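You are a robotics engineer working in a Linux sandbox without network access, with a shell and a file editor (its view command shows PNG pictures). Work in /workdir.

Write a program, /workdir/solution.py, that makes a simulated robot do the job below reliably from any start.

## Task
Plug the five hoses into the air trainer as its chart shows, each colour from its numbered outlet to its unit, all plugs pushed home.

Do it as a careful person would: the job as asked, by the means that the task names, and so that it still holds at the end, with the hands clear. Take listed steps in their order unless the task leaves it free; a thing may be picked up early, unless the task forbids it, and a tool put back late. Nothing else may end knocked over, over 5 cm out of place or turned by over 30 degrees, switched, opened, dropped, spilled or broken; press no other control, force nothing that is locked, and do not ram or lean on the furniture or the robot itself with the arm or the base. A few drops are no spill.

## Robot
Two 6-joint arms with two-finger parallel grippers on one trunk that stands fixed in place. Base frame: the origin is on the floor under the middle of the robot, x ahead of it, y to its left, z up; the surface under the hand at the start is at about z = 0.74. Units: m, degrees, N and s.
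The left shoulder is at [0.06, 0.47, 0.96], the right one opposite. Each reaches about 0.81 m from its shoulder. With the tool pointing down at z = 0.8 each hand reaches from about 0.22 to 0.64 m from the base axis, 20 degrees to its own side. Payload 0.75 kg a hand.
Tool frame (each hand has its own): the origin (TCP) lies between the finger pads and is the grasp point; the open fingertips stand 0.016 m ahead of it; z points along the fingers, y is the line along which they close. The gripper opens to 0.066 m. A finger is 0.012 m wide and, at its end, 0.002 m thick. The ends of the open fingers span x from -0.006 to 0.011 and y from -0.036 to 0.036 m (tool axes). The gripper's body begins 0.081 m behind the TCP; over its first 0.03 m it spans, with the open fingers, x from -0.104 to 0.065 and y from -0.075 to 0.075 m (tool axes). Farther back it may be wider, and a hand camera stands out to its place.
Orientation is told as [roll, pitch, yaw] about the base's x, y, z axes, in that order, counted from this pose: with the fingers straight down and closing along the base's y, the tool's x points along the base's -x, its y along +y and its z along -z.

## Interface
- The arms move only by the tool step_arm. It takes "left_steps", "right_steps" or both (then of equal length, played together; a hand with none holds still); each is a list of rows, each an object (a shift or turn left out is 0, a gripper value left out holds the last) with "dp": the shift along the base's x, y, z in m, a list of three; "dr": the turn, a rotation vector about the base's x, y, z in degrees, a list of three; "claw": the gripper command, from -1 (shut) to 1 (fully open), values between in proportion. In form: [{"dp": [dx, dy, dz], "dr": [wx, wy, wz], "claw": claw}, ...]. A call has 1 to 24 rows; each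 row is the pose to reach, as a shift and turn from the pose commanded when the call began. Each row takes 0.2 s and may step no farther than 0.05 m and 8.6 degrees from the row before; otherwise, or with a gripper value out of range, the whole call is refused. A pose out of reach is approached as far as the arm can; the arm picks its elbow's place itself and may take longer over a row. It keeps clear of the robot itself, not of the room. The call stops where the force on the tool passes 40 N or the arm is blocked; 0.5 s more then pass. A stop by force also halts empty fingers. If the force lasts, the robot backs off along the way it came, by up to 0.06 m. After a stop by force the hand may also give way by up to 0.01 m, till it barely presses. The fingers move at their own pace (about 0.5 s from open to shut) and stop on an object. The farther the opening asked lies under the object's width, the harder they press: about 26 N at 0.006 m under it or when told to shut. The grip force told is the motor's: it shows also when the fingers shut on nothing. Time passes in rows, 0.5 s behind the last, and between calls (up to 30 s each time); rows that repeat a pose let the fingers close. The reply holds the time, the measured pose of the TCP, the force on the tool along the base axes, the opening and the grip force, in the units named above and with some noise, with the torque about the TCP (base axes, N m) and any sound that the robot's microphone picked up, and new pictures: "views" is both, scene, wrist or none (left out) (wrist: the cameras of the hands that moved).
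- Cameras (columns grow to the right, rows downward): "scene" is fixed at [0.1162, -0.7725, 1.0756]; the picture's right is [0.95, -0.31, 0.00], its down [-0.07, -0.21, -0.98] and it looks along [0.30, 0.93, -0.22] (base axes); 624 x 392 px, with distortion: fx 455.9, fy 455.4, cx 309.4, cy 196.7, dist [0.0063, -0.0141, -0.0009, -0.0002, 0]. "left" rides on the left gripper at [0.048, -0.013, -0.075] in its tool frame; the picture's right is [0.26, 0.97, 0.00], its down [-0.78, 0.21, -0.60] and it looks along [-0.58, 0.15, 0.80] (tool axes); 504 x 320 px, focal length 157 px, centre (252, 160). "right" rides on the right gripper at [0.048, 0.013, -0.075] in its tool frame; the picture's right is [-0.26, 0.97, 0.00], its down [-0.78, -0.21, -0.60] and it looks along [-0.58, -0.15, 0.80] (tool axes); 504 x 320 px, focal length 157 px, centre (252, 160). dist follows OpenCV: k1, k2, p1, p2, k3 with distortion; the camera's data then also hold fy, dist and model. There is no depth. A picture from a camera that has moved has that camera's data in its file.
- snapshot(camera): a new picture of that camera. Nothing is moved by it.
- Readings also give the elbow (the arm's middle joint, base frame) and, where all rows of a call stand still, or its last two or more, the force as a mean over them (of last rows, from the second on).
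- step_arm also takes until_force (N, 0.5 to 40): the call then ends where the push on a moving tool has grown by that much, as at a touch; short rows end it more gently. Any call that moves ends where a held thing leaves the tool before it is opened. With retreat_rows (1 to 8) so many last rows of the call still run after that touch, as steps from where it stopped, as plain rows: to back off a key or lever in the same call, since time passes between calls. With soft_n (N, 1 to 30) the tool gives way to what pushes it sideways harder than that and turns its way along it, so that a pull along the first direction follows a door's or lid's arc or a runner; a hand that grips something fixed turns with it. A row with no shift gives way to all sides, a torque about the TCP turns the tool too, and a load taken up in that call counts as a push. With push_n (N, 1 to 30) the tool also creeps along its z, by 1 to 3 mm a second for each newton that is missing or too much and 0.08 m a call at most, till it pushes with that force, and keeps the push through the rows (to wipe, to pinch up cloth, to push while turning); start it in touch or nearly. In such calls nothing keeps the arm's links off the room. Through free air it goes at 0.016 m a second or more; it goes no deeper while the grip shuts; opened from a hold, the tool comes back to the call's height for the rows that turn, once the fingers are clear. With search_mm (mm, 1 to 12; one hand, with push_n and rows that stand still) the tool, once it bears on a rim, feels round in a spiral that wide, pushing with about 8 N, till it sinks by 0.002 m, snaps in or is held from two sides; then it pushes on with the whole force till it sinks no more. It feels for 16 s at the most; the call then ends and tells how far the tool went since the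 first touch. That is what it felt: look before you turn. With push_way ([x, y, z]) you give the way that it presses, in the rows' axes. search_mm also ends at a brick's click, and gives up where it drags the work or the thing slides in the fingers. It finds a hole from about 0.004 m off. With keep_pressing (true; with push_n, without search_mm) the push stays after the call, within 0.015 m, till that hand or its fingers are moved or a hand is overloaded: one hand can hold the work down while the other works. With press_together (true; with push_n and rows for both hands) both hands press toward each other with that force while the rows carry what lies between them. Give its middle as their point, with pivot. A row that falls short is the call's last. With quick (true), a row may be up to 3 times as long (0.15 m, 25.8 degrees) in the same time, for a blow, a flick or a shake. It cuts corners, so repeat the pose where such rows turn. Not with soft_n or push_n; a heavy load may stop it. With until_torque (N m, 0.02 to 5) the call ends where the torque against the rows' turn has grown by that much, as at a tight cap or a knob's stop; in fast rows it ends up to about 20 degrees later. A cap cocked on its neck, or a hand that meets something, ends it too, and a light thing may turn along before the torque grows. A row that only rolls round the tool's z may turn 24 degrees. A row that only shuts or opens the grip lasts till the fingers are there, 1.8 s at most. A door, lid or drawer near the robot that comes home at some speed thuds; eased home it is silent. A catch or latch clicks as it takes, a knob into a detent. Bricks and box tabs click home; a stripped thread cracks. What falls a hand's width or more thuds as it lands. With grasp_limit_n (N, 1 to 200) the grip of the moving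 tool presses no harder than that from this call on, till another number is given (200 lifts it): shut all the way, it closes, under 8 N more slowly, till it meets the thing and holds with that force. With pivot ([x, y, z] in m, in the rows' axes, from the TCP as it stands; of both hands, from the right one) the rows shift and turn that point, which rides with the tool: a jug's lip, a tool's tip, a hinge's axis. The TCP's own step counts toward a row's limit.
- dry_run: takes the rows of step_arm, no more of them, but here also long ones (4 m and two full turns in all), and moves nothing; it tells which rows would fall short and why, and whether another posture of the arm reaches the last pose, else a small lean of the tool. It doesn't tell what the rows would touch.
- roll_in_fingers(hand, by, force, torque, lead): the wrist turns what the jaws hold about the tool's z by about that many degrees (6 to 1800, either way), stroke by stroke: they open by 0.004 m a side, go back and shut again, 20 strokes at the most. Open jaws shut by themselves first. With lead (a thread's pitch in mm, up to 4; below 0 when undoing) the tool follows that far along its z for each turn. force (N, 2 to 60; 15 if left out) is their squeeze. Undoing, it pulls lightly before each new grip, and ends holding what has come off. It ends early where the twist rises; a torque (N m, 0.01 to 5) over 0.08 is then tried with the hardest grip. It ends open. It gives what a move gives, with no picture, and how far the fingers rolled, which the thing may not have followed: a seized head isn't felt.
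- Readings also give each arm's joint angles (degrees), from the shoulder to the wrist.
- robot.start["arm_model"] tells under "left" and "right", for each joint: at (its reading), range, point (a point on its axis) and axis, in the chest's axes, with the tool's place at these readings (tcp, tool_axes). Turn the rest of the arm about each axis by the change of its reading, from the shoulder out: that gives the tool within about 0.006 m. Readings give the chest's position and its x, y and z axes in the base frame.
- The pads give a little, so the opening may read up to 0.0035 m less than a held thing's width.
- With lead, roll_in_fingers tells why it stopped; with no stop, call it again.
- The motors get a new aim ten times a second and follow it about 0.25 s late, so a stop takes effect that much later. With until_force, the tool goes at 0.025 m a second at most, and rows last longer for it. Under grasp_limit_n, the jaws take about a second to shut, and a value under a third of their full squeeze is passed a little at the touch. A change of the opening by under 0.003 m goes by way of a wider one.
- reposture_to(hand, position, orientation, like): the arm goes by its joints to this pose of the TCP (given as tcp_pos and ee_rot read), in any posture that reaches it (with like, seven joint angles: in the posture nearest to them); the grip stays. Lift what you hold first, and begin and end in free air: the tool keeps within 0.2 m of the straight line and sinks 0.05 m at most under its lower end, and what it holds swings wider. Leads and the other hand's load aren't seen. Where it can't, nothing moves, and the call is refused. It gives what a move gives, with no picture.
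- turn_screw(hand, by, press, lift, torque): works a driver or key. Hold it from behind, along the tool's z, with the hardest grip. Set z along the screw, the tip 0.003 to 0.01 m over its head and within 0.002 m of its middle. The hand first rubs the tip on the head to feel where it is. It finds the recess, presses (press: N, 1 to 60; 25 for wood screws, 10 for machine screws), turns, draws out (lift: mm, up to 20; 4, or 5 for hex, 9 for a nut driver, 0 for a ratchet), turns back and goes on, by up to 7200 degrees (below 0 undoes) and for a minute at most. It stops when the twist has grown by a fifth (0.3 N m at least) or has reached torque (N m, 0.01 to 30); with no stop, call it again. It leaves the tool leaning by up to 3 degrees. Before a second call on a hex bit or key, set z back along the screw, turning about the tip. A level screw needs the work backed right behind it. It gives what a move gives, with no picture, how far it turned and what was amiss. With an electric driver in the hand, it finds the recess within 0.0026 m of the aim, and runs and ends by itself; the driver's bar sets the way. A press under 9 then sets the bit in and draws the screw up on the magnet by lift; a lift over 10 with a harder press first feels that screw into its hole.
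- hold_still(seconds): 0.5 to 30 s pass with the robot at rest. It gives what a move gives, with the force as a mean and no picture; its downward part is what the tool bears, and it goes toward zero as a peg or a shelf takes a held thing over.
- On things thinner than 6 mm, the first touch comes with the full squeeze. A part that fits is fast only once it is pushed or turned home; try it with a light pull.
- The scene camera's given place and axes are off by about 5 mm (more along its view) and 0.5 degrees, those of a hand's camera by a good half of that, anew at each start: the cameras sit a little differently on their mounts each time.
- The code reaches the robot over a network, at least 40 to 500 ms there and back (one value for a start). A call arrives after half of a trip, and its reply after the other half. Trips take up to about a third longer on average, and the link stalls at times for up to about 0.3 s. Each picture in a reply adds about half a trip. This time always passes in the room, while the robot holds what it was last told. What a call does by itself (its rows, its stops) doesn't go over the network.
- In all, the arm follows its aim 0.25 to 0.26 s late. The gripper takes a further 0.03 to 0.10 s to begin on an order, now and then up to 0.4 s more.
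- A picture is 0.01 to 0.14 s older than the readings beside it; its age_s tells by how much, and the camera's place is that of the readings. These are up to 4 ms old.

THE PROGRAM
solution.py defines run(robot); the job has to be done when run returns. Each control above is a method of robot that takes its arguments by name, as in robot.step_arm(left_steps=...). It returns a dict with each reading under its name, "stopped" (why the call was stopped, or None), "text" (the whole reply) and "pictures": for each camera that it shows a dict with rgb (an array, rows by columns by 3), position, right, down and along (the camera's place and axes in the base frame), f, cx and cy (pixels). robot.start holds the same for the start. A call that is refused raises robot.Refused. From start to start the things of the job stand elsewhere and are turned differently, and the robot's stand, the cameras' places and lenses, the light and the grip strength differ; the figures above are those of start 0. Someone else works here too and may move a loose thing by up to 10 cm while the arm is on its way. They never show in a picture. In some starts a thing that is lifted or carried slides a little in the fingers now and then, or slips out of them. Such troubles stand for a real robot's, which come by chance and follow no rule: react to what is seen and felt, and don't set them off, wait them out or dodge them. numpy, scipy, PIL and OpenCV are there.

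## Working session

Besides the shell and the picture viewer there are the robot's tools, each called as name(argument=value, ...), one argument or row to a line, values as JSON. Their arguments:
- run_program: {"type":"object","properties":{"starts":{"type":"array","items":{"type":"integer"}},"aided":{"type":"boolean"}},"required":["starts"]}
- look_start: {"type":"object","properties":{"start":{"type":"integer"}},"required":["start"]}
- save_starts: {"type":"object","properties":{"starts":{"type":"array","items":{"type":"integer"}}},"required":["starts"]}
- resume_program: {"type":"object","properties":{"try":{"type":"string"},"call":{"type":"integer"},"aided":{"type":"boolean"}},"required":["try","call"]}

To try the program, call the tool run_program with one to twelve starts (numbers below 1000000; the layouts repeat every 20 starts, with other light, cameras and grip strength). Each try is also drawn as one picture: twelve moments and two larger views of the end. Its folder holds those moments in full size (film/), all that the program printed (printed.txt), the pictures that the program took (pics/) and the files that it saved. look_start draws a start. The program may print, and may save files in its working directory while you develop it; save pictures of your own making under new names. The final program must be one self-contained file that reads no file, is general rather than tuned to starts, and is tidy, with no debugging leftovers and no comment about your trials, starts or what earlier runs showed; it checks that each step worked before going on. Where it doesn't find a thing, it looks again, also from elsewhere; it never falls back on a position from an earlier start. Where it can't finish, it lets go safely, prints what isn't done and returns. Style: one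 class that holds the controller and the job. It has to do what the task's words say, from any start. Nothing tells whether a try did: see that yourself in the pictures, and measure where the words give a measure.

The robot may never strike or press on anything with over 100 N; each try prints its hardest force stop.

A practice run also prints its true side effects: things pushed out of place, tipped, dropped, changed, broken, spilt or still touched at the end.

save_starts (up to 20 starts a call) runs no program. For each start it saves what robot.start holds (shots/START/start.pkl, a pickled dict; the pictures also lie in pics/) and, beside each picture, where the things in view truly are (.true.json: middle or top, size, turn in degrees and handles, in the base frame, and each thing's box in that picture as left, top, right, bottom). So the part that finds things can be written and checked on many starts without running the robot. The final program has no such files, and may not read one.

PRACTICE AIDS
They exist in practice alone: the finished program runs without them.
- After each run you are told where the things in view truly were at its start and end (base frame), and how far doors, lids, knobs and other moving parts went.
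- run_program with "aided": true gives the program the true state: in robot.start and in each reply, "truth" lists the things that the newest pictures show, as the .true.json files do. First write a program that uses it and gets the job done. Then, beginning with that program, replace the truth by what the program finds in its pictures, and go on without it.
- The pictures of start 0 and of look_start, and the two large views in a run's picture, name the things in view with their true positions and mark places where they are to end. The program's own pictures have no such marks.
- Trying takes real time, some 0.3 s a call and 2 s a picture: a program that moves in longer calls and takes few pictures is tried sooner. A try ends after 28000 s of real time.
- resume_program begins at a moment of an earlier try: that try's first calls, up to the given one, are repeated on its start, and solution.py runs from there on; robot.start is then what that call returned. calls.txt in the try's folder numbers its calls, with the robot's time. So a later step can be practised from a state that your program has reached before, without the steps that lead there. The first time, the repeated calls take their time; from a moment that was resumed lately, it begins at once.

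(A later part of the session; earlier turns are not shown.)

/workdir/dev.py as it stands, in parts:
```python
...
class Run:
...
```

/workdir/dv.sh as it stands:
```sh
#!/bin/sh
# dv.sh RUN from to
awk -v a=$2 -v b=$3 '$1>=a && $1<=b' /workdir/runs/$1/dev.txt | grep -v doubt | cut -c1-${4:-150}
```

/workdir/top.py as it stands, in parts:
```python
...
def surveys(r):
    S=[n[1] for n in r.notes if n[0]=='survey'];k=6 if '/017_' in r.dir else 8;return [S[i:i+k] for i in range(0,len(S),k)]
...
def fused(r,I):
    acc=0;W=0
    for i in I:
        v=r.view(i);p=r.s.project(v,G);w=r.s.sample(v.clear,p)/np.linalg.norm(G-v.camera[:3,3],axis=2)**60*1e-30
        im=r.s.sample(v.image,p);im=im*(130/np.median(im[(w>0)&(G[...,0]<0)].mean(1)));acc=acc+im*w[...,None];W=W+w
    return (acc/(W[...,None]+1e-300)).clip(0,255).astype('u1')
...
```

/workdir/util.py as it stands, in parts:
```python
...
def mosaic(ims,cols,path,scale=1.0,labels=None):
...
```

```bash
cd /workdir && for s in 0 3; do ls -la runs/020_start$s | head -20; cat runs/020_start$s/printed.txt | tail -5; tail -3 runs/020_start$s/calls.txt | cut -c1-250; tail -4 runs/020_start$s/dev.txt | cut -c1-200; ls runs/020_start$s/pics | wc -l; done; free -m; df -h /workdir | tail -1; du -sh runs
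```

```text
total 1604
drwxr-xr-x  4 agent agent    4096 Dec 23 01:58 .
drwxr-xr-x 59 agent agent    4096 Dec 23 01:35 ..
-rw-r--r--  1 agent agent    8888 Jan  1  1970 calls.txt
-rw-r--r--  1 agent agent   10180 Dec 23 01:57 dev.txt
drwxr-xr-x  2 agent agent    4096 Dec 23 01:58 film
-rw-r--r--  1 agent agent 1501864 Jan  1  1970 film.png
drwxr-xr-x  2 agent agent   12288 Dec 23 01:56 pics
-rw-r--r--  1 agent agent       0 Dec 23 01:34 printed.txt
-rw-r--r--  1 agent agent   89701 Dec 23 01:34 solution.py
429 824.2 s step_arm
430 825.8 s step_arm
431 827.5 s step_arm
427     push 5 [   5.43 -151.72   47.42] [-6.18 -1.52  1.36] 0.0136 False 
428     push 7 [   7.58 -151.85   47.35] [-10.13  -2.86   2.28] 0.0136 False 
429     push 9 [   9.   -151.71   47.22] [-13.38  -2.79   3.65] 0.0136 False 
430     push 11 [   9.96 -151.78   47.35] [-16.92  -4.07   5.2 ] 0.0136 False 
220
total 1536
drwxr-xr-x  4 agent agent    4096 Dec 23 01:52 .
drwxr-xr-x 59 agent agent    4096 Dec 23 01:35 ..
-rw-r--r--  1 agent agent    6999 Jan  1  1970 calls.txt
-rw-r--r--  1 agent agent    8155 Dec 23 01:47 dev.txt
drwxr-xr-x  2 agent agent    4096 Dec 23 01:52 film
-rw-r--r--  1 agent agent 1441390 Jan  1  1970 film.png
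drwxr-xr-x  2 agent agent   12288 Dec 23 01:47 pics
-rw-r--r--  1 agent agent       0 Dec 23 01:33 printed.txt
-rw-r--r--  1 agent agent   89701 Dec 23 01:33 solution.py
339 605.6 s step_arm
340 605.7 s snapshot
341 617.0 s step_arm
340   doubt green (-125.4 203.4 11.1 h52 p-10) 0.53 fit 0.25 free 0.28 [-0.14  0.18  0.01  0.3 ]
340 survey {4: 'yellow', 8: 'yellow', 6: 'blue', 2: 'blue', 3: 'green'} 5
340   green 0 (-125.4 203.4 11.1 h52 p-10) score 0.53 drawback -12.0 left t33 o0.030 s0 cost 0.3
340 TAKE green 0 0 left
182
               total        used        free      shared  buff/cache   available
Mem:            3984         381        3310          13         525        3603
Swap:              0           0           0
/dev/vda        252G  5.7G   76G   7% /
3.9G	runs
```

```bash
cd /workdir && sh dv.sh 020_start1 150 544 200 | grep -v "push " | cut -c1-220
```

```text
154 survey {0: 'green', 3: 'green'} 8
154   yellow 8 (-139.2 -59.1 8.6 h39 p-6) score 0.59 drawback 1.8 right t33 o0.030 s8 cost 1.1
154   blue 2 (-129.8 77.8 7.6 h0 p0) score 0.82 drawback 1.8 left t33 o0.030 s2 cost 0.2
154 TAKE blue 2 2 left
158 again (-128.7 77.5 8.2 h3 p-2) 0.81
158 refined (-132.1 77.4 8.4 h2 p-4) true(-132.0 77.9 8.1 h0 p0)
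158   grip 33 0.03 2 cost 0.3 [-138.68   77.13   19.25]
162   at [ 0.54 -0.76  0.45] [ 0.4 -1.4  1.4]
162   at [ 0.54 -0.76  0.45] [ 0.4 -1.4  1.4]
163   closed 0.0134
170 hold 0.0134 (-37.7 152.5 47.5 h-0 p-0) (-37.3 152.5 47.2 h-1 p3) true(-36.0 153.0 46.9 h-1 p4)
172   aimed 0 [-1.38  0.11  0.55] [-1.8  1.8  1.5]
187 seat 2 blue 0.69 (-12.3 152.9 47.9 h0 p0) true(-12.0 153.0 48.0 h0 p0)
203 survey {0: 'green', 3: 'green', 2: 'blue'} 7
203   blue 6 (-45.9 29.1 9.0 h-48 p-4) score 0.61 drawback -12.0 left t20 o0.030 s6 cost 1.8
203 TAKE blue 6 6 left
206 again (-46.0 28.4 9.0 h-47 p-3) 0.77
206 refined (-46.1 30.6 8.0 h-47 p-1) true(-46.4 30.5 8.0 h-47 p-2)
206   grip 20 0.03 6 cost 2.2 [-51.07  31.64  19.27]
211   at [ 0.66 -1.54  0.49] [-2.3  4.2  0.9]
211   at [ 0.66 -1.54  0.49] [-2.3  4.2  0.9]
212   closed 0.0137
219 hold 0.0137 (-38.0 -35.4 47.2 h0 p-0) (-37.1 -35.6 47.2 h2 p3) true(-35.0 -36.1 45.9 h4 p21)
226   aimed -8 [-3.14  1.3  -2.97] [ 1.2 -1.1  1.4]
234 face 0.0137 (-25.2 -37.4 51.7 h0 p-1) (-24.0 -37.8 48.1 h1 p20) true(-24.9 -37.0 49.3 h3 p18)
237 lay (-100.0 -77.9 7.5 h-29 p0) 0
246 seat 6 blue EMPTY 0.01
262 survey {0: 'green', 3: 'green', 2: 'blue'} 7
262   blue 6 (-22.4 35.3 9.2 h-21 p4) score 0.56 drawback -12.0 left t26 o0.021 s6 cost 3.1
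262 TAKE blue 6 6 left
265 again (-22.6 34.6 9.8 h-20 p4) 0.69
265 refined (-25.3 36.0 8.5 h-21 p-4) true(-24.9 35.7 8.1 h-22 p-4)
265   grip 26 0.021 6 cost 3.4 [-31.08  35.09  19.24]
270   at [ 0.57 -1.41  1.22] [-2.6  2.7  0.5]
271   at [ 1.28  0.39 -0.45] [ 1.2 -2.2  5.5]
272   closed 0.0134
279 hold 0.0134 (-37.6 -36.5 47.6 h-0 p-0) (-37.8 -36.5 47.4 h-0 p1) true(-37.0 -37.0 47.0 h0 p1)
283   aimed -8 [-2.23  0.63 -0.23] [-0.2  0.9  0.3]
297 seat 6 blue 0.63 (-12.4 -35.6 48.0 h-0 p0) true(-12.0 -36.0 48.0 h-1 p0)
313 survey {0: 'green', 3: 'green', 2: 'blue', 6: 'blue'} 6
313   yellow 8 (-141.3 -60.1 7.7 h41 p-1) score 0.55 drawback 0.4 right t33 o0.030 s8 cost 0.8
313   yellow 4 (-146.2 -30.4 11.4 h23 p6) score 0.46 drawback 0.5 left t26 o0.030 s4 cost 0.0
313   red 5 (-103.7 332.6 7.8 h-30 p2) score 0.92 drawback 1.0 left t10 o0.030 s5 cost 1.2
313 TAKE yellow 4 4 left
317 again (-146.4 -30.0 11.5 h17 p-4) 0.56
317 refined (-145.9 -29.1 8.0 h23 p-3) true(-145.8 -28.8 8.1 h21 p0)
317   grip 26 0.03 4 cost 0.1 [-150.63  -31.14   19.55]
322   at [ 1.49 -2.03 -1.46] [ 0.6 -0.9  0.3]
323   at [-1.13  0.52 -0.78] [-0.9  2.8  0.3]
324   closed 0.0137
331 hold 0.0137 (-37.7 35.7 47.2 h-0 p-0) (-38.5 35.8 47.0 h-0 p-1) true(-37.0 36.0 46.0 h0 p3)
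336   aimed 0 [-1.98 -0.24  0.56] [-2.4  3.6  1.1]
351 seat 4 yellow 0.56 (-12.0 36.4 48.1 h-0 p1) true(-12.0 36.0 48.0 h-1 p1)
367 survey {0: 'green', 3: 'green', 2: 'blue', 6: 'blue', 4: 'yellow'} 5
367   yellow 8 (-26.8 -43.5 7.6 h-30 p1) score 0.63 drawback -12.0 None
367   tug yellow left at [-110.19  -37.24   16.3 ] by [-92.39 -38.27   0.  ] cost 6.9
367 TAKE yellow 8 tug left
371   grip 0 0.02 [-0.09 -0.04  0.  ] cost 6.2 [-95.59 -33.61  16.67]
376   at [-0.57 -0.23 -0.46] [-4.   4.9  3.3]
376   at [-0.57 -0.23 -0.46] [-4.   4.9  3.3]
377   closed 0.0053
399 survey {0: 'green', 3: 'green', 2: 'blue', 6: 'blue', 4: 'yellow'} 5
399   yellow 8 (-32.1 -39.2 7.7 h-13 p1) score 0.64 drawback -12.0 right t33 o0.030 s8 cost 18.4
399   tug yellow right at [-154.14  -62.4    16.3 ] by [-56.57  56.57   0.  ] cost 10.9
399 TAKE yellow 8 tug right
402   grip 0 0.02 [-0.07 -0.03  0.  ] cost 4.9 [-106.84  -52.01   16.67]
407   at [-0.08 -0.75 -0.73] [-0.2  0.5  5.1]
407   at [-0.08 -0.75 -0.73] [-0.2  0.5  5.1]
408   closed 0.0053
430 survey {0: 'green', 3: 'green', 2: 'blue', 6: 'blue', 4: 'yellow'} 5
430   yellow 8 (-39.2 -8.0 8.8 h12 p-7) score 0.64 drawback -12.0 right t40 o0.021 s8 cost 5.6
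430 TAKE yellow 8 8 right
433 again (-37.0 -7.1 8.5 h11 p2) 0.68
433 refined (-39.5 -8.2 7.7 h14 p-3) true(-39.9 -8.5 8.1 h13 p-1)
433   grip 33 0.021 8 cost 6.2 [-49.2   -9.21  19.19]
440   at [ 2.17 -0.96  0.14] [-3.5 -4.3  5.1]
440   at [ 2.17 -0.96  0.14] [-3.5 -4.3  5.1]
441   closed 0.0137
448 hold 0.0137 (-37.5 -152.0 48.2 h0 p-0) (-36.9 -151.8 48.5 h0 p4) true(-39.0 -152.0 54.9 h29 p83)
453   aimed 0 [-2.14  0.15 -0.24] [-3.  -1.5  1.4]
469 seat 8 yellow EMPTY 0.04
485 survey {0: 'green', 3: 'green', 2: 'blue', 6: 'blue', 4: 'yellow'} 5
485   yellow 8 (-24.1 -141.8 12.2 h-77 p10) score 0.73 drawback -12.0 None
485   tug yellow right at [-52.48 -79.87  29.04] by [-120.    0.    0.] cost 7.0
485 TAKE yellow 8 tug right
489   grip 0 0.02 [-0.12  0.    0.  ] cost 6.8 [-54.48 -81.14  32.85]
496   at [-0.17 -0.3  -2.7 ] [-2.1 -1.9  0.6]
497   at [-0.09 -0.39 -1.1 ] [-3.8 -4.1  1.7]
498   closed 0.005
520 survey {0: 'green', 3: 'green', 2: 'blue', 6: 'blue', 4: 'yellow'} 5
520   yellow 8 (-241.6 -8.7 11.7 h-178 p-21) score 0.83 drawback -12.0 right t33 o0.030 s8 cost 1.4
520 TAKE yellow 8 8 right
524 not located
524 TROUBLE the yellow plug isn't where it was seen
544 survey {0: 'green', 3: 'green', 2: 'blue', 6: 'blue', 4: 'yellow'} 5
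544   yellow 8 (-241.6 -8.5 11.3 h179 p-22) score 0.87 drawback -12.0 right t33 o0.030 s8 cost 1.3
544 TAKE yellow 8 8 right
```

```bash
cd /workdir && cat dev.py pic.py top.py | head -120; ls runs/020_start1/pics | head -5
```

```text
import os
os.environ.setdefault('OMP_NUM_THREADS','1');os.environ.setdefault('OPENBLAS_NUM_THREADS','1')
from util import *
from types import SimpleNamespace as Record
from scipy.spatial.transform import Rotation as Rot
def source(): return ''.join(open(f).read() for f in sorted(glob.glob('/workdir/src/*.py')))
open('/workdir/tmp/built.py','w').write(source())
import sys;sys.path.insert(0,'/workdir/tmp')
from built import HosePlugger as H

class Run:
    def __init__(r,name):
        r.dir=glob.glob('/workdir/runs/'+name)[0];r.log,r.notes,r.views=pickle.load(open(r.dir+'/log.pkl','rb'))
        r.s=H.__new__(H);r.s.random=np.random.default_rng(0);r.s.plugged={};r.s.log=lambda *a,**k:None
    def view(r,i):
        s=r.s;d=r.views[i];o=r.log[i][2];v=Record(**d,index=i,image=o['pictures'][d['hand']]['rgb'].astype('f4'),truth=o.get('truth',[]),arm=Record(name=d['hand'],mount=d['mount']))
        free=1-s.finger_mask(v,v.mount)
        v.unhidden,v.clear=(cv2.erode(free,np.ones((k,k)),borderValue=0).astype('f4') for k in (3,7));s.classify(v);return v
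    def draw(r,i,poses=(),box=None,S=1):
        v=r.view(i);x0,y0,w,h=box or (0,0,504,320)
        c=cv2.resize(cv2.getRectSubPix(v.image,(w,h),(x0+(w-1)/2,y0+(h-1)/2)).astype('u1'),None,fx=S,fy=S,interpolation=cv2.INTER_CUBIC)
        for T in poses:
            for ol in r.s.plug_outlines(v,v.camera,T)[1:]:
                q=np.clip((ol-[x0,y0]+0.5)*S-0.5,-9999,9999);cv2.polylines(c,[cv2.convexHull((q*16).astype(np.int32))],True,(255,0,255),1,cv2.LINE_AA,4)
        return np.ascontiguousarray(c[::-1,::-1])
"pic.py run cols scale idx...   (idx may be 's' for all surveys, 'sN' for the Nth survey)"
from dev import *
r=Run(sys.argv[1]);N={n[1]:n[2] for n in r.notes};S=[n[1] for n in r.notes if n[0]=='survey'];I=[]
for a in sys.argv[4:]: I+= S if a=='s' else [S[2*int(a[1:])],S[2*int(a[1:])+1]] if a[0]=='s' else [i for i in r.views if int(a.split(':')[0])<=i<=int(a.split(':')[-1])]
mosaic([r.draw(i,N.get(i,()),S=float(sys.argv[3])) for i in I],int(sys.argv[2]),'tmp/m.png',1,I)
"top.py run:survey[:k] ... -> top-down pictures of survey views (k = view numbers, default fused)"
from dev import *
def surveys(r):
    S=[n[1] for n in r.notes if n[0]=='survey'];k=6 if '/017_' in r.dir else 8;return [S[i:i+k] for i in range(0,len(S),k)]
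G=np.mgrid[.03:-.29:-.0012,.44:-.32:-.0012,.02:1][...,0].transpose(1,2,0)
def fused(r,I):
    acc=0;W=0
    for i in I:
        v=r.view(i);p=r.s.project(v,G);w=r.s.sample(v.clear,p)/np.linalg.norm(G-v.camera[:3,3],axis=2)**60*1e-30
        im=r.s.sample(v.image,p);im=im*(130/np.median(im[(w>0)&(G[...,0]<0)].mean(1)));acc=acc+im*w[...,None];W=W+w
    return (acc/(W[...,None]+1e-300)).clip(0,255).astype('u1')
if __name__=='__main__':
    ims=[];L=[];R={}
    for a in sys.argv[2:]:
        n,k,*ks=a.split(':');r=R.get(n) or R.setdefault(n,Run(sys.argv[1]+'_start'+n));I=[s for s in surveys(r) if s[0]<=int(k)][-1]
        for j in (ks[0] if ks else '01'): ims.append(r.draw(I[int(j)],(),(0,0,504,230),1.4));L.append('%s %d'%(n,I[int(j)]))
    mosaic(ims,2,'tmp/m.png',1,L)
000_left.json
000_left.png
000_right.json
000_right.png
000_scene.json
```

```bash
cd /workdir && python pic.py 020_start1 3 1.2 371 402 433 448 465:469 489 524 219 234
```

```text
(no output)
```

View /workdir/tmp/m.png

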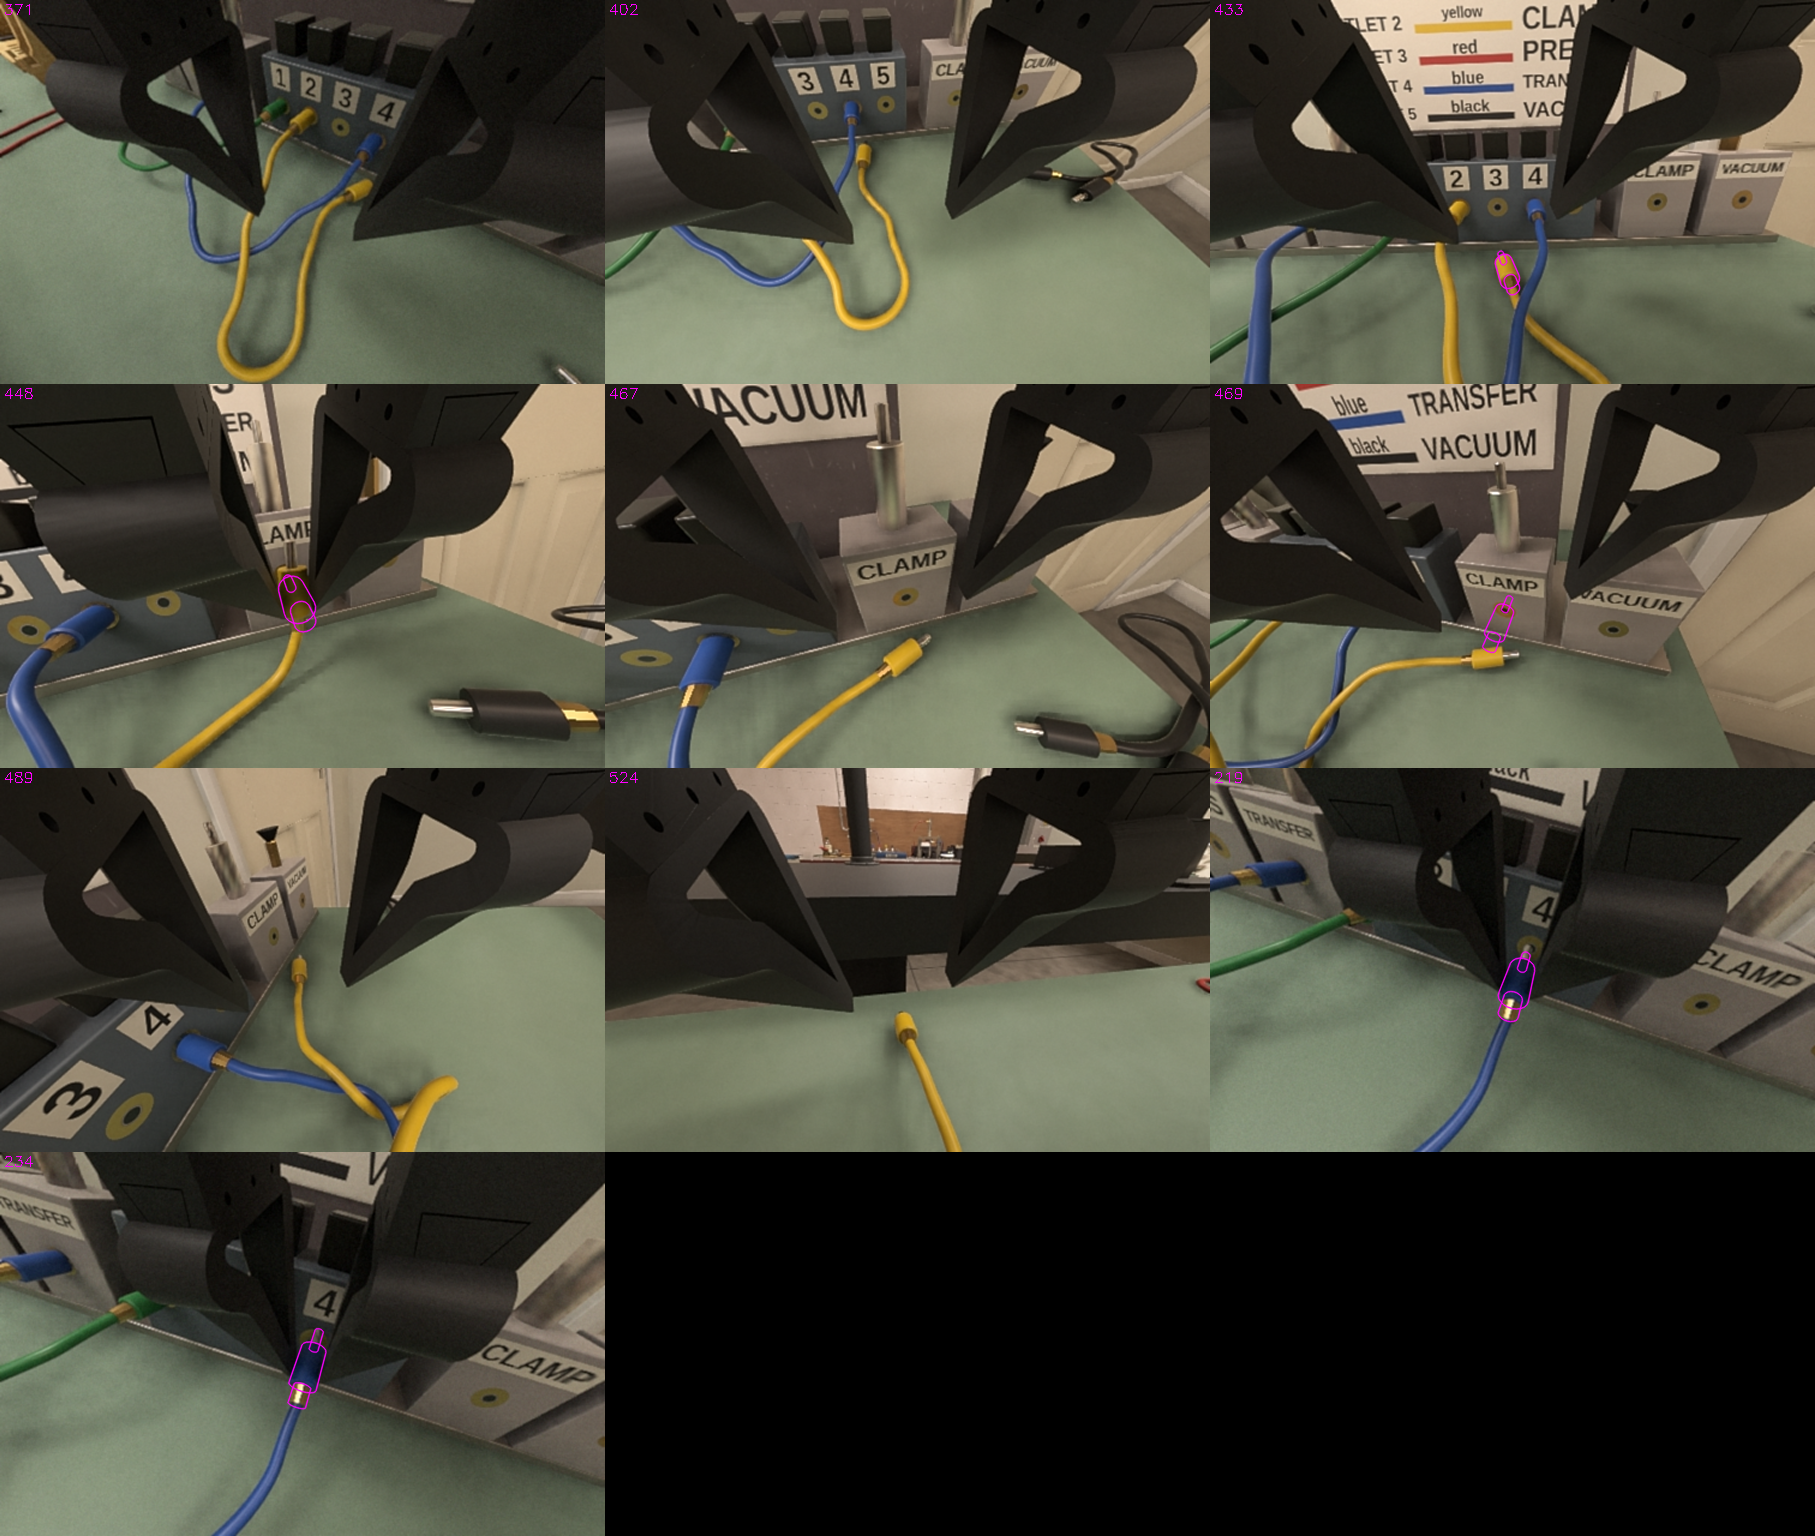

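```bash
cd /workdir && sh dv.sh 020_start4 280 962 200 | grep -v -E "push |  at |closed|aimed|again \(" | cut -c1-170 | sed -E "s/survey \{.*\}/survey/"
```

```text
282 survey 6
282   blue 2 (-192.6 13.9 7.9 h125 p-2) score 0.66 drawback 3.9 right t10 o0.030 sNone cost 11.6
282   tug blue right at [-164.39  -60.67   28.7 ] by [-70.71 -70.71   0.  ] cost 5.5
282   green 3 (-70.2 161.4 7.7 h-10 p-1) score 0.87 drawback 4.0 left t26 o0.030 s3 cost 0.1
282   blue 6 (-233.8 15.6 9.1 h159 p9) score 0.92 drawback 4.1 right t26 o0.030 s6 cost 0.0
282 TAKE blue 6 6 right
286 not located
286 refined (-234.4 16.1 9.0 h160 p12) true(-235.2 16.3 9.6 h-16 p11)
286   grip 26 0.03 6 cost 0.0 [-228.11   13.89   18.8 ]
299 hold 0.0134 (-38.5 -35.3 48.8 h0 p-0) (-37.2 -35.2 48.3 h-0 p1) true(-38.0 -35.0 49.0 h180 p0)
316 seat 6 blue 0.66 (-12.9 -36.6 48.0 h1 p0) true(-12.0 -37.1 48.0 h183 p1)
316 PUSH AGAIN 6 0.0130586182201936
336 seat 6 blue 0.65 (-13.2 -36.0 48.0 h0 p0) true(-12.0 -36.0 47.0 h182 p2)
352 survey 5
352   tug blue right at [-157.81  -97.96   38.16] by [-70.71  70.71   0.  ] cost 8.6
359 seek blue [-0.06 -0.02  0.  ]
359   tug blue right at [-163.19 -100.4    41.33] by [-55.43  22.96   0.  ] cost 9.5
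359 TAKE blue 2 tug right
362   grip 0 0.02 [-0.02 -0.06  0.  ] cost 8.2 [-166.96 -101.64   41.27]
371 TROUBLE the right hand was stopped: stopped in row 8 (right hand): the force on the tool changed by as much as was asked; the commanded pose now lies on the row's lin
392 survey 5
392   tug blue right at [-161.42 -104.37   38.76] by [-84.85  84.85   0.  ] cost 10.9
399 seek blue [-0.07 -0.03  0.  ]
399   tug blue right at [-163.96 -108.46   39.45] by [-70.71  70.71   0.  ] cost 11.9
399 TAKE blue 2 tug right
402   grip 0 0.02 [-0.07  0.07  0.  ] cost 11.8 [-161.64 -106.16   37.92]
409 ['heard: pop']
429 survey 5
429   blue 2 (-95.4 -59.5 11.2 h4 p-15) score 0.81 drawback -12.0 left t33 o0.030 s2 cost 12.9
429   tug blue right at [-211.18  -71.7    23.33] by [28.28 28.28  0.  ] cost 13.4
429 TAKE blue 2 2 left
432 TROUBLE the blue plug isn't where it was seen
451 survey 5
451   blue 2 (-95.5 -60.0 11.0 h6 p-18) score 0.77 drawback -12.0 left t40 o0.030 s2 cost 13.4
451   tug blue right at [-210.1   -71.09   22.44] by [56.57 56.57  0.  ] cost 14.1
451   green 3 (-70.4 161.2 7.9 h-9 p-2) score 0.86 drawback 3.8 left t26 o0.030 s3 cost 0.0
451 TAKE green 3 3 left
454 refined (-72.0 161.8 7.1 h-10 p0) true(-72.0 161.3 7.0 h-11 p0)
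454   grip 26 0.03 3 cost 0.1 [-77.4  162.77  19.41]
467 hold 0.0134 (-37.0 71.2 49.3 h0 p0) (-35.2 71.2 49.2 h1 p0) true(-36.0 71.0 50.0 h0 p0)
484 seat 3 green 0.56 (-12.3 72.5 48.0 h-1 p1) true(-12.0 72.0 48.0 h-1 p0)
500 survey 4
500   green 0 (-105.8 174.8 6.3 h42 p-0) score 0.75 drawback -12.0 left t33 o0.030 s0 cost 0.3
500   blue 2 (-95.2 -60.4 10.6 h7 p-16) score 0.81 drawback -12.0 left t33 o0.030 s2 cost 13.6
500 TAKE green 0 0 left
504 refined (-107.0 173.6 7.9 h40 p4) true(-107.5 174.7 7.9 h42 p0)
504   grip 33 0.03 0 cost 0.3 [-112.58  168.92   18.81]
519 hold 0.0134 (-36.4 303.4 48.4 h-0 p0) (-35.7 303.4 48.2 h0 p-3) true(-35.0 304.0 48.1 h0 p-2)
539 seat 0 green 0.75 (-12.2 302.6 47.9 h0 p0) true(-12.0 303.0 48.0 h1 p0)
555 survey 3
555   blue 2 (-95.3 -60.1 10.5 h6 p-16) score 0.81 drawback -12.0 left t40 o0.030 s2 cost 13.4
555   tug blue right at [-211.2   -71.65   22.99] by [28.28 28.28  0.  ] cost 13.5
555   red 5 (-158.8 231.0 7.6 h14 p0) score 0.86 drawback 0.0 left t26 o0.030 s5 cost 0.0
555 TAKE red 5 5 left
558 refined (-160.3 230.6 7.0 h14 p0) true(-159.9 230.5 8.0 h13 p0)
558   grip 26 0.03 5 cost 0.0 [-165.62  229.33   19.41]
571 hold 0.0125 (-37.6 -0.1 48.0 h-0 p-0) (-38.8 -1.0 47.8 h-1 p2) true(-33.0 -1.0 39.9 h-1 p1)
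572 lay (-160.0 -1.2 7.5 h-29 p0) 0
593 survey 3
593   blue 2 (-94.8 -66.4 10.5 h7 p-11) score 0.80 drawback -12.0 left t33 o0.030 s2 cost 13.7
593   tug blue right at [-189.38  -71.37   20.72] by [56.57 56.57  0.  ] cost 14.2
593   red 1 (-150.0 112.8 7.6 h5 p1) score 0.87 drawback 0.3 left t33 o0.030 s1 cost 0.3
593 TAKE red 1 1 left
596 refined (-151.3 112.5 7.3 h3 p-0) true(-151.0 112.9 8.0 h2 p0)
596   grip 33 0.03 1 cost 0.3 [-158.15  112.08   19.06]
609 hold 0.0134 (-37.3 227.1 48.2 h-0 p-0) (-35.9 227.2 48.2 h0 p1) true(-35.0 227.0 49.0 h0 p1)
625 seat 1 red 0.67 (-11.8 228.0 48.0 h0 p0) true(-12.0 228.0 48.0 h0 p0)
641 survey 2
641   tug red left at [-170.97  139.97   16.3 ] by [  0. 120.   0.] cost 5.7
641   blue 2 (-95.5 -66.5 11.3 h8 p-11) score 0.76 drawback -12.0 left t33 o0.030 s2 cost 13.7
641   tug blue right at [-209.06  -75.61   16.94] by [56.57 56.57  0.  ] cost 14.1
648 seek red [-0.06  0.1   0.  ]
648   blue 2 (-95.5 -66.5 11.3 h8 p-11) score 0.76 drawback -12.0 left t33 o0.030 s2 cost 13.7
648   tug blue right at [-209.06  -75.61   16.94] by [56.57 56.57  0.  ] cost 14.1
648   red 5 (-59.4 88.0 8.2 h-60 p-4) score 0.35 drawback -12.0 left t20 o0.021 s5 cost 3.5
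648 TAKE red 5 5 left
651 refined (-60.8 89.0 7.9 h-58 p-2) true(-61.1 88.7 8.1 h-58 p-2)
651   grip 20 0.021 5 cost 3.0 [-64.46  94.9   19.76]
664 hold 0.0134 (-37.9 -0.3 47.1 h-0 p-0) (-35.0 -0.3 47.5 h-1 p1) true(-34.0 0.0 47.0 h0 p2)
681 seat 5 red 0.58 (-11.0 1.4 48.1 h-2 p1) true(-12.0 1.1 48.0 h-3 p0)
697 survey 1
697   blue 2 (-94.4 -66.5 9.1 h8 p-9) score 0.82 drawback -12.0 left t33 o0.030 s2 cost 13.6
697   tug blue right at [-186.6   -71.59   23.06] by [28.28 28.28  0.  ] cost 13.4
697 TAKE blue 2 2 left
701 TROUBLE the blue plug isn't where it was seen
720 survey 1
720   blue 2 (-95.1 -66.3 9.6 h8 p-12) score 0.82 drawback -12.0 left t33 o0.030 s2 cost 13.7
720   tug blue right at [-210.29  -75.3    16.4 ] by [56.57 56.57  0.  ] cost 14.1
720 TAKE blue 2 tug right
723   grip 0 0.02 [-0.04 -0.02  0.  ] cost 6.1 [-191.21   -1.11   15.49]
753 survey 1
753   blue 2 (-115.9 -67.2 9.8 h12 p-13) score 0.78 drawback -12.0 left t33 o0.030 s2 cost 13.7
753   tug blue right at [-207.55  -82.85   22.64] by [56.57 56.57  0.  ] cost 13.9
753 TAKE blue 2 2 left
757 TROUBLE the blue plug isn't where it was seen
776 survey 1
776   blue 2 (-192.8 27.7 8.7 h65 p-5) score 0.76 drawback -12.0 left t26 o0.030 s2 cost 1.5
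776 TAKE blue 2 2 left
780 refined (-193.7 26.9 6.7 h65 p1) true(-193.8 27.2 8.0 h246 p0)
780   grip 26 0.03 2 cost 2.7 [-194.79   24.59   19.4 ]
793 hold 0.0134 (-37.0 152.9 47.2 h0 p-0) (-36.9 153.1 47.0 h-0 p0) true(-37.0 153.0 47.0 h181 p0)
811 seat 2 blue 0.74 (-12.3 152.2 47.9 h1 p0) true(-12.0 152.0 48.0 h182 p0)
813 seat 0 green 0.66 (-12.6 301.4 47.9 h3 p0) true(-12.0 301.9 48.0 h3 p0)
815 seat 1 red 0.68 (-11.4 228.0 48.0 h-0 p0) true(-12.0 228.0 48.0 h0 p0)
817 seat 2 blue 0.72 (-12.5 152.3 47.9 h1 p0) true(-12.0 152.0 48.0 h182 p0)
819 seat 3 green 0.67 (-13.2 71.4 48.0 h1 p0) true(-13.0 72.0 47.0 h1 p2)
819 PUSH AGAIN 3 0.012834363681086184
837 seat 3 green 0.59 (-12.8 71.9 48.0 h0 p1) true(-12.0 72.0 47.0 h0 p2)
839 seat 4 yellow 0.54 (-13.0 35.5 48.0 h1 p0) true(-13.0 36.0 47.0 h1 p2)
839 PUSH AGAIN 4 0.012959126736395309
857 seat 4 yellow 0.52 (-12.1 35.9 48.0 h-0 p1) true(-12.0 36.0 48.0 h0 p1)
860 seat 5 red 0.60 (-11.5 1.4 48.1 h-2 p0) true(-12.0 1.1 48.0 h-3 p0)
864 seat 6 blue EMPTY 0.01
866 seat 7 black 0.63 (-12.7 -72.3 48.0 h1 p1) true(-12.0 -72.0 48.0 h1 p1)
868 seat 8 yellow 0.76 (-12.3 -151.0 48.0 h-2 p0) true(-12.0 -150.9 48.0 h-3 p1)
870 seat 9 black 0.65 (-12.4 -231.5 47.9 h-0 p0) true(-12.0 -232.0 48.0 h-1 p0)
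886 survey 1
886   blue 6 (-151.0 -73.1 23.0 h-77 p-9) score 0.59 drawback -12.0 right t10 o0.030 s6 cost 1.9
886 TAKE blue 6 6 right
890 refined (-147.4 -72.4 17.3 h-85 p-3) true(-147.2 -73.0 17.1 h95 p-3)
890   grip 20 0.03 6 cost 11.8 [-147.78  -68.48   27.5 ]
904 hold 0.0134 (-38.2 -35.2 48.6 h0 p-0) (-37.7 -35.1 48.2 h0 p1) true(-37.0 -35.0 48.0 h180 p0)
921 seat 6 blue 0.63 (-12.2 -35.2 48.0 h-1 p0) true(-12.0 -36.0 48.0 h179 p0)
924 seat 0 green 0.72 (-13.0 301.6 47.9 h2 p0) true(-12.0 301.9 48.0 h3 p0)
924 PUSH AGAIN 0 0.012976225404437
942 seat 0 green 0.75 (-12.8 302.0 47.9 h2 p0) true(-12.0 301.9 48.0 h2 p1)
944 seat 1 red 0.58 (-11.4 228.1 48.0 h0 p0) true(-12.0 228.0 48.0 h0 p0)
946 seat 2 blue 0.72 (-12.8 152.5 47.9 h1 p0) true(-12.0 152.0 48.0 h182 p0)
948 seat 3 green 0.59 (-12.7 71.6 48.0 h1 p0) true(-12.0 72.0 47.0 h0 p2)
950 seat 4 yellow 0.48 (-12.5 36.3 48.0 h0 p0) true(-12.0 36.0 48.0 h0 p1)
953 seat 5 red 0.56 (-10.7 1.4 48.1 h-2 p1) true(-12.0 1.1 48.0 h-3 p0)
955 seat 6 blue 0.63 (-12.2 -35.5 48.0 h-1 p0) true(-12.0 -36.0 48.0 h179 p0)
957 seat 7 black 0.62 (-12.8 -72.2 48.0 h1 p1) true(-12.0 -72.0 48.0 h1 p1)
959 seat 8 yellow 0.76 (-12.1 -151.0 48.0 h-2 p0) true(-12.0 -150.9 48.0 h-3 p1)
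961 seat 9 black 0.64 (-12.4 -231.5 47.9 h-1 p0) true(-12.0 -232.0 48.0 h-1 p0)
```

```bash
cd /workdir && grep -E "^[0-9]+ +(grip|TROUBLE)" runs/020_start4/dev.txt | cut -d' ' -f1 | tr '\n' ' '; python pic.py 020_start4 3 1.2 286 355:363 402:403 432 648:652 701 723:724 757
```

```text
53 102 136 184 232 286 362 371 402 432 454 504 558 596 651 701 723 757 780 890 
```

View /workdir/tmp/m.png

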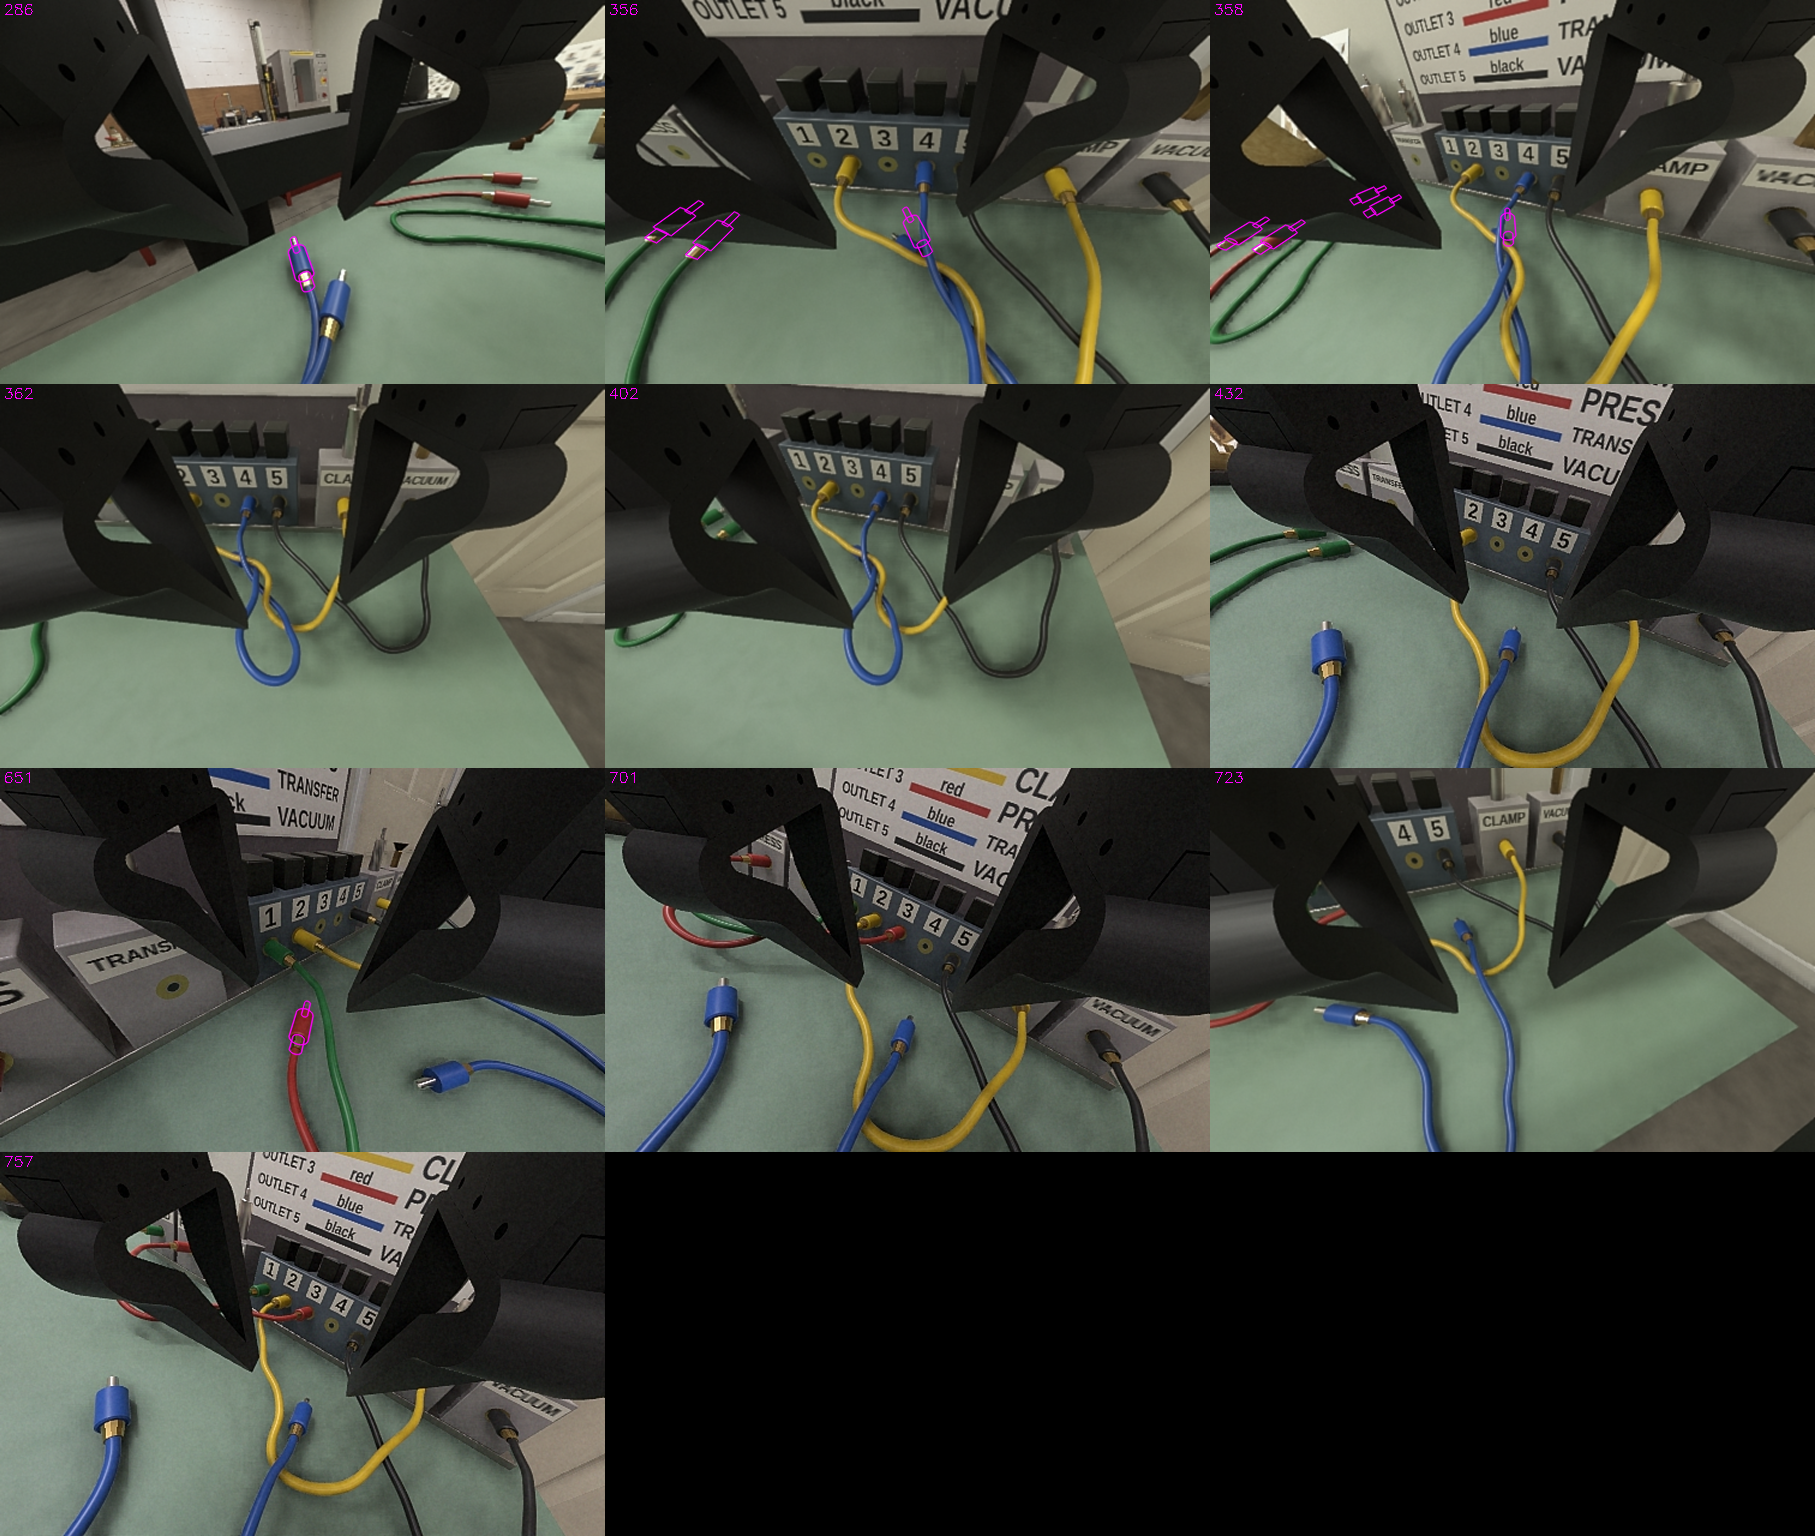

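```bash
cd /workdir && cat > fu.py <<'E'
"fu.py RUN start:call ... -> fused top-down picture of the survey at or before each call (start:all = every survey)"
from top import *
ims=[];L=[];R={}
for a in sys.argv[2:]:
    n,k=a.split(':');r=R.get(n) or R.setdefault(n,Run(sys.argv[1]+'_start'+n));S=surveys(r)
    lo,hi=(0,9999) if k=='all' else (int(k.split('-')[0]),int(k.split('-')[-1]))
    for I in S:
        if lo<=I[-1]<=hi: ims.append(fused(r,I));L.append('%s %d'%(n,I[-1]))
mosaic(ims,3,'tmp/m.png',1,L)
E
python fu.py 020 4:0-360 17:540-700
```

```text
(no output)
```

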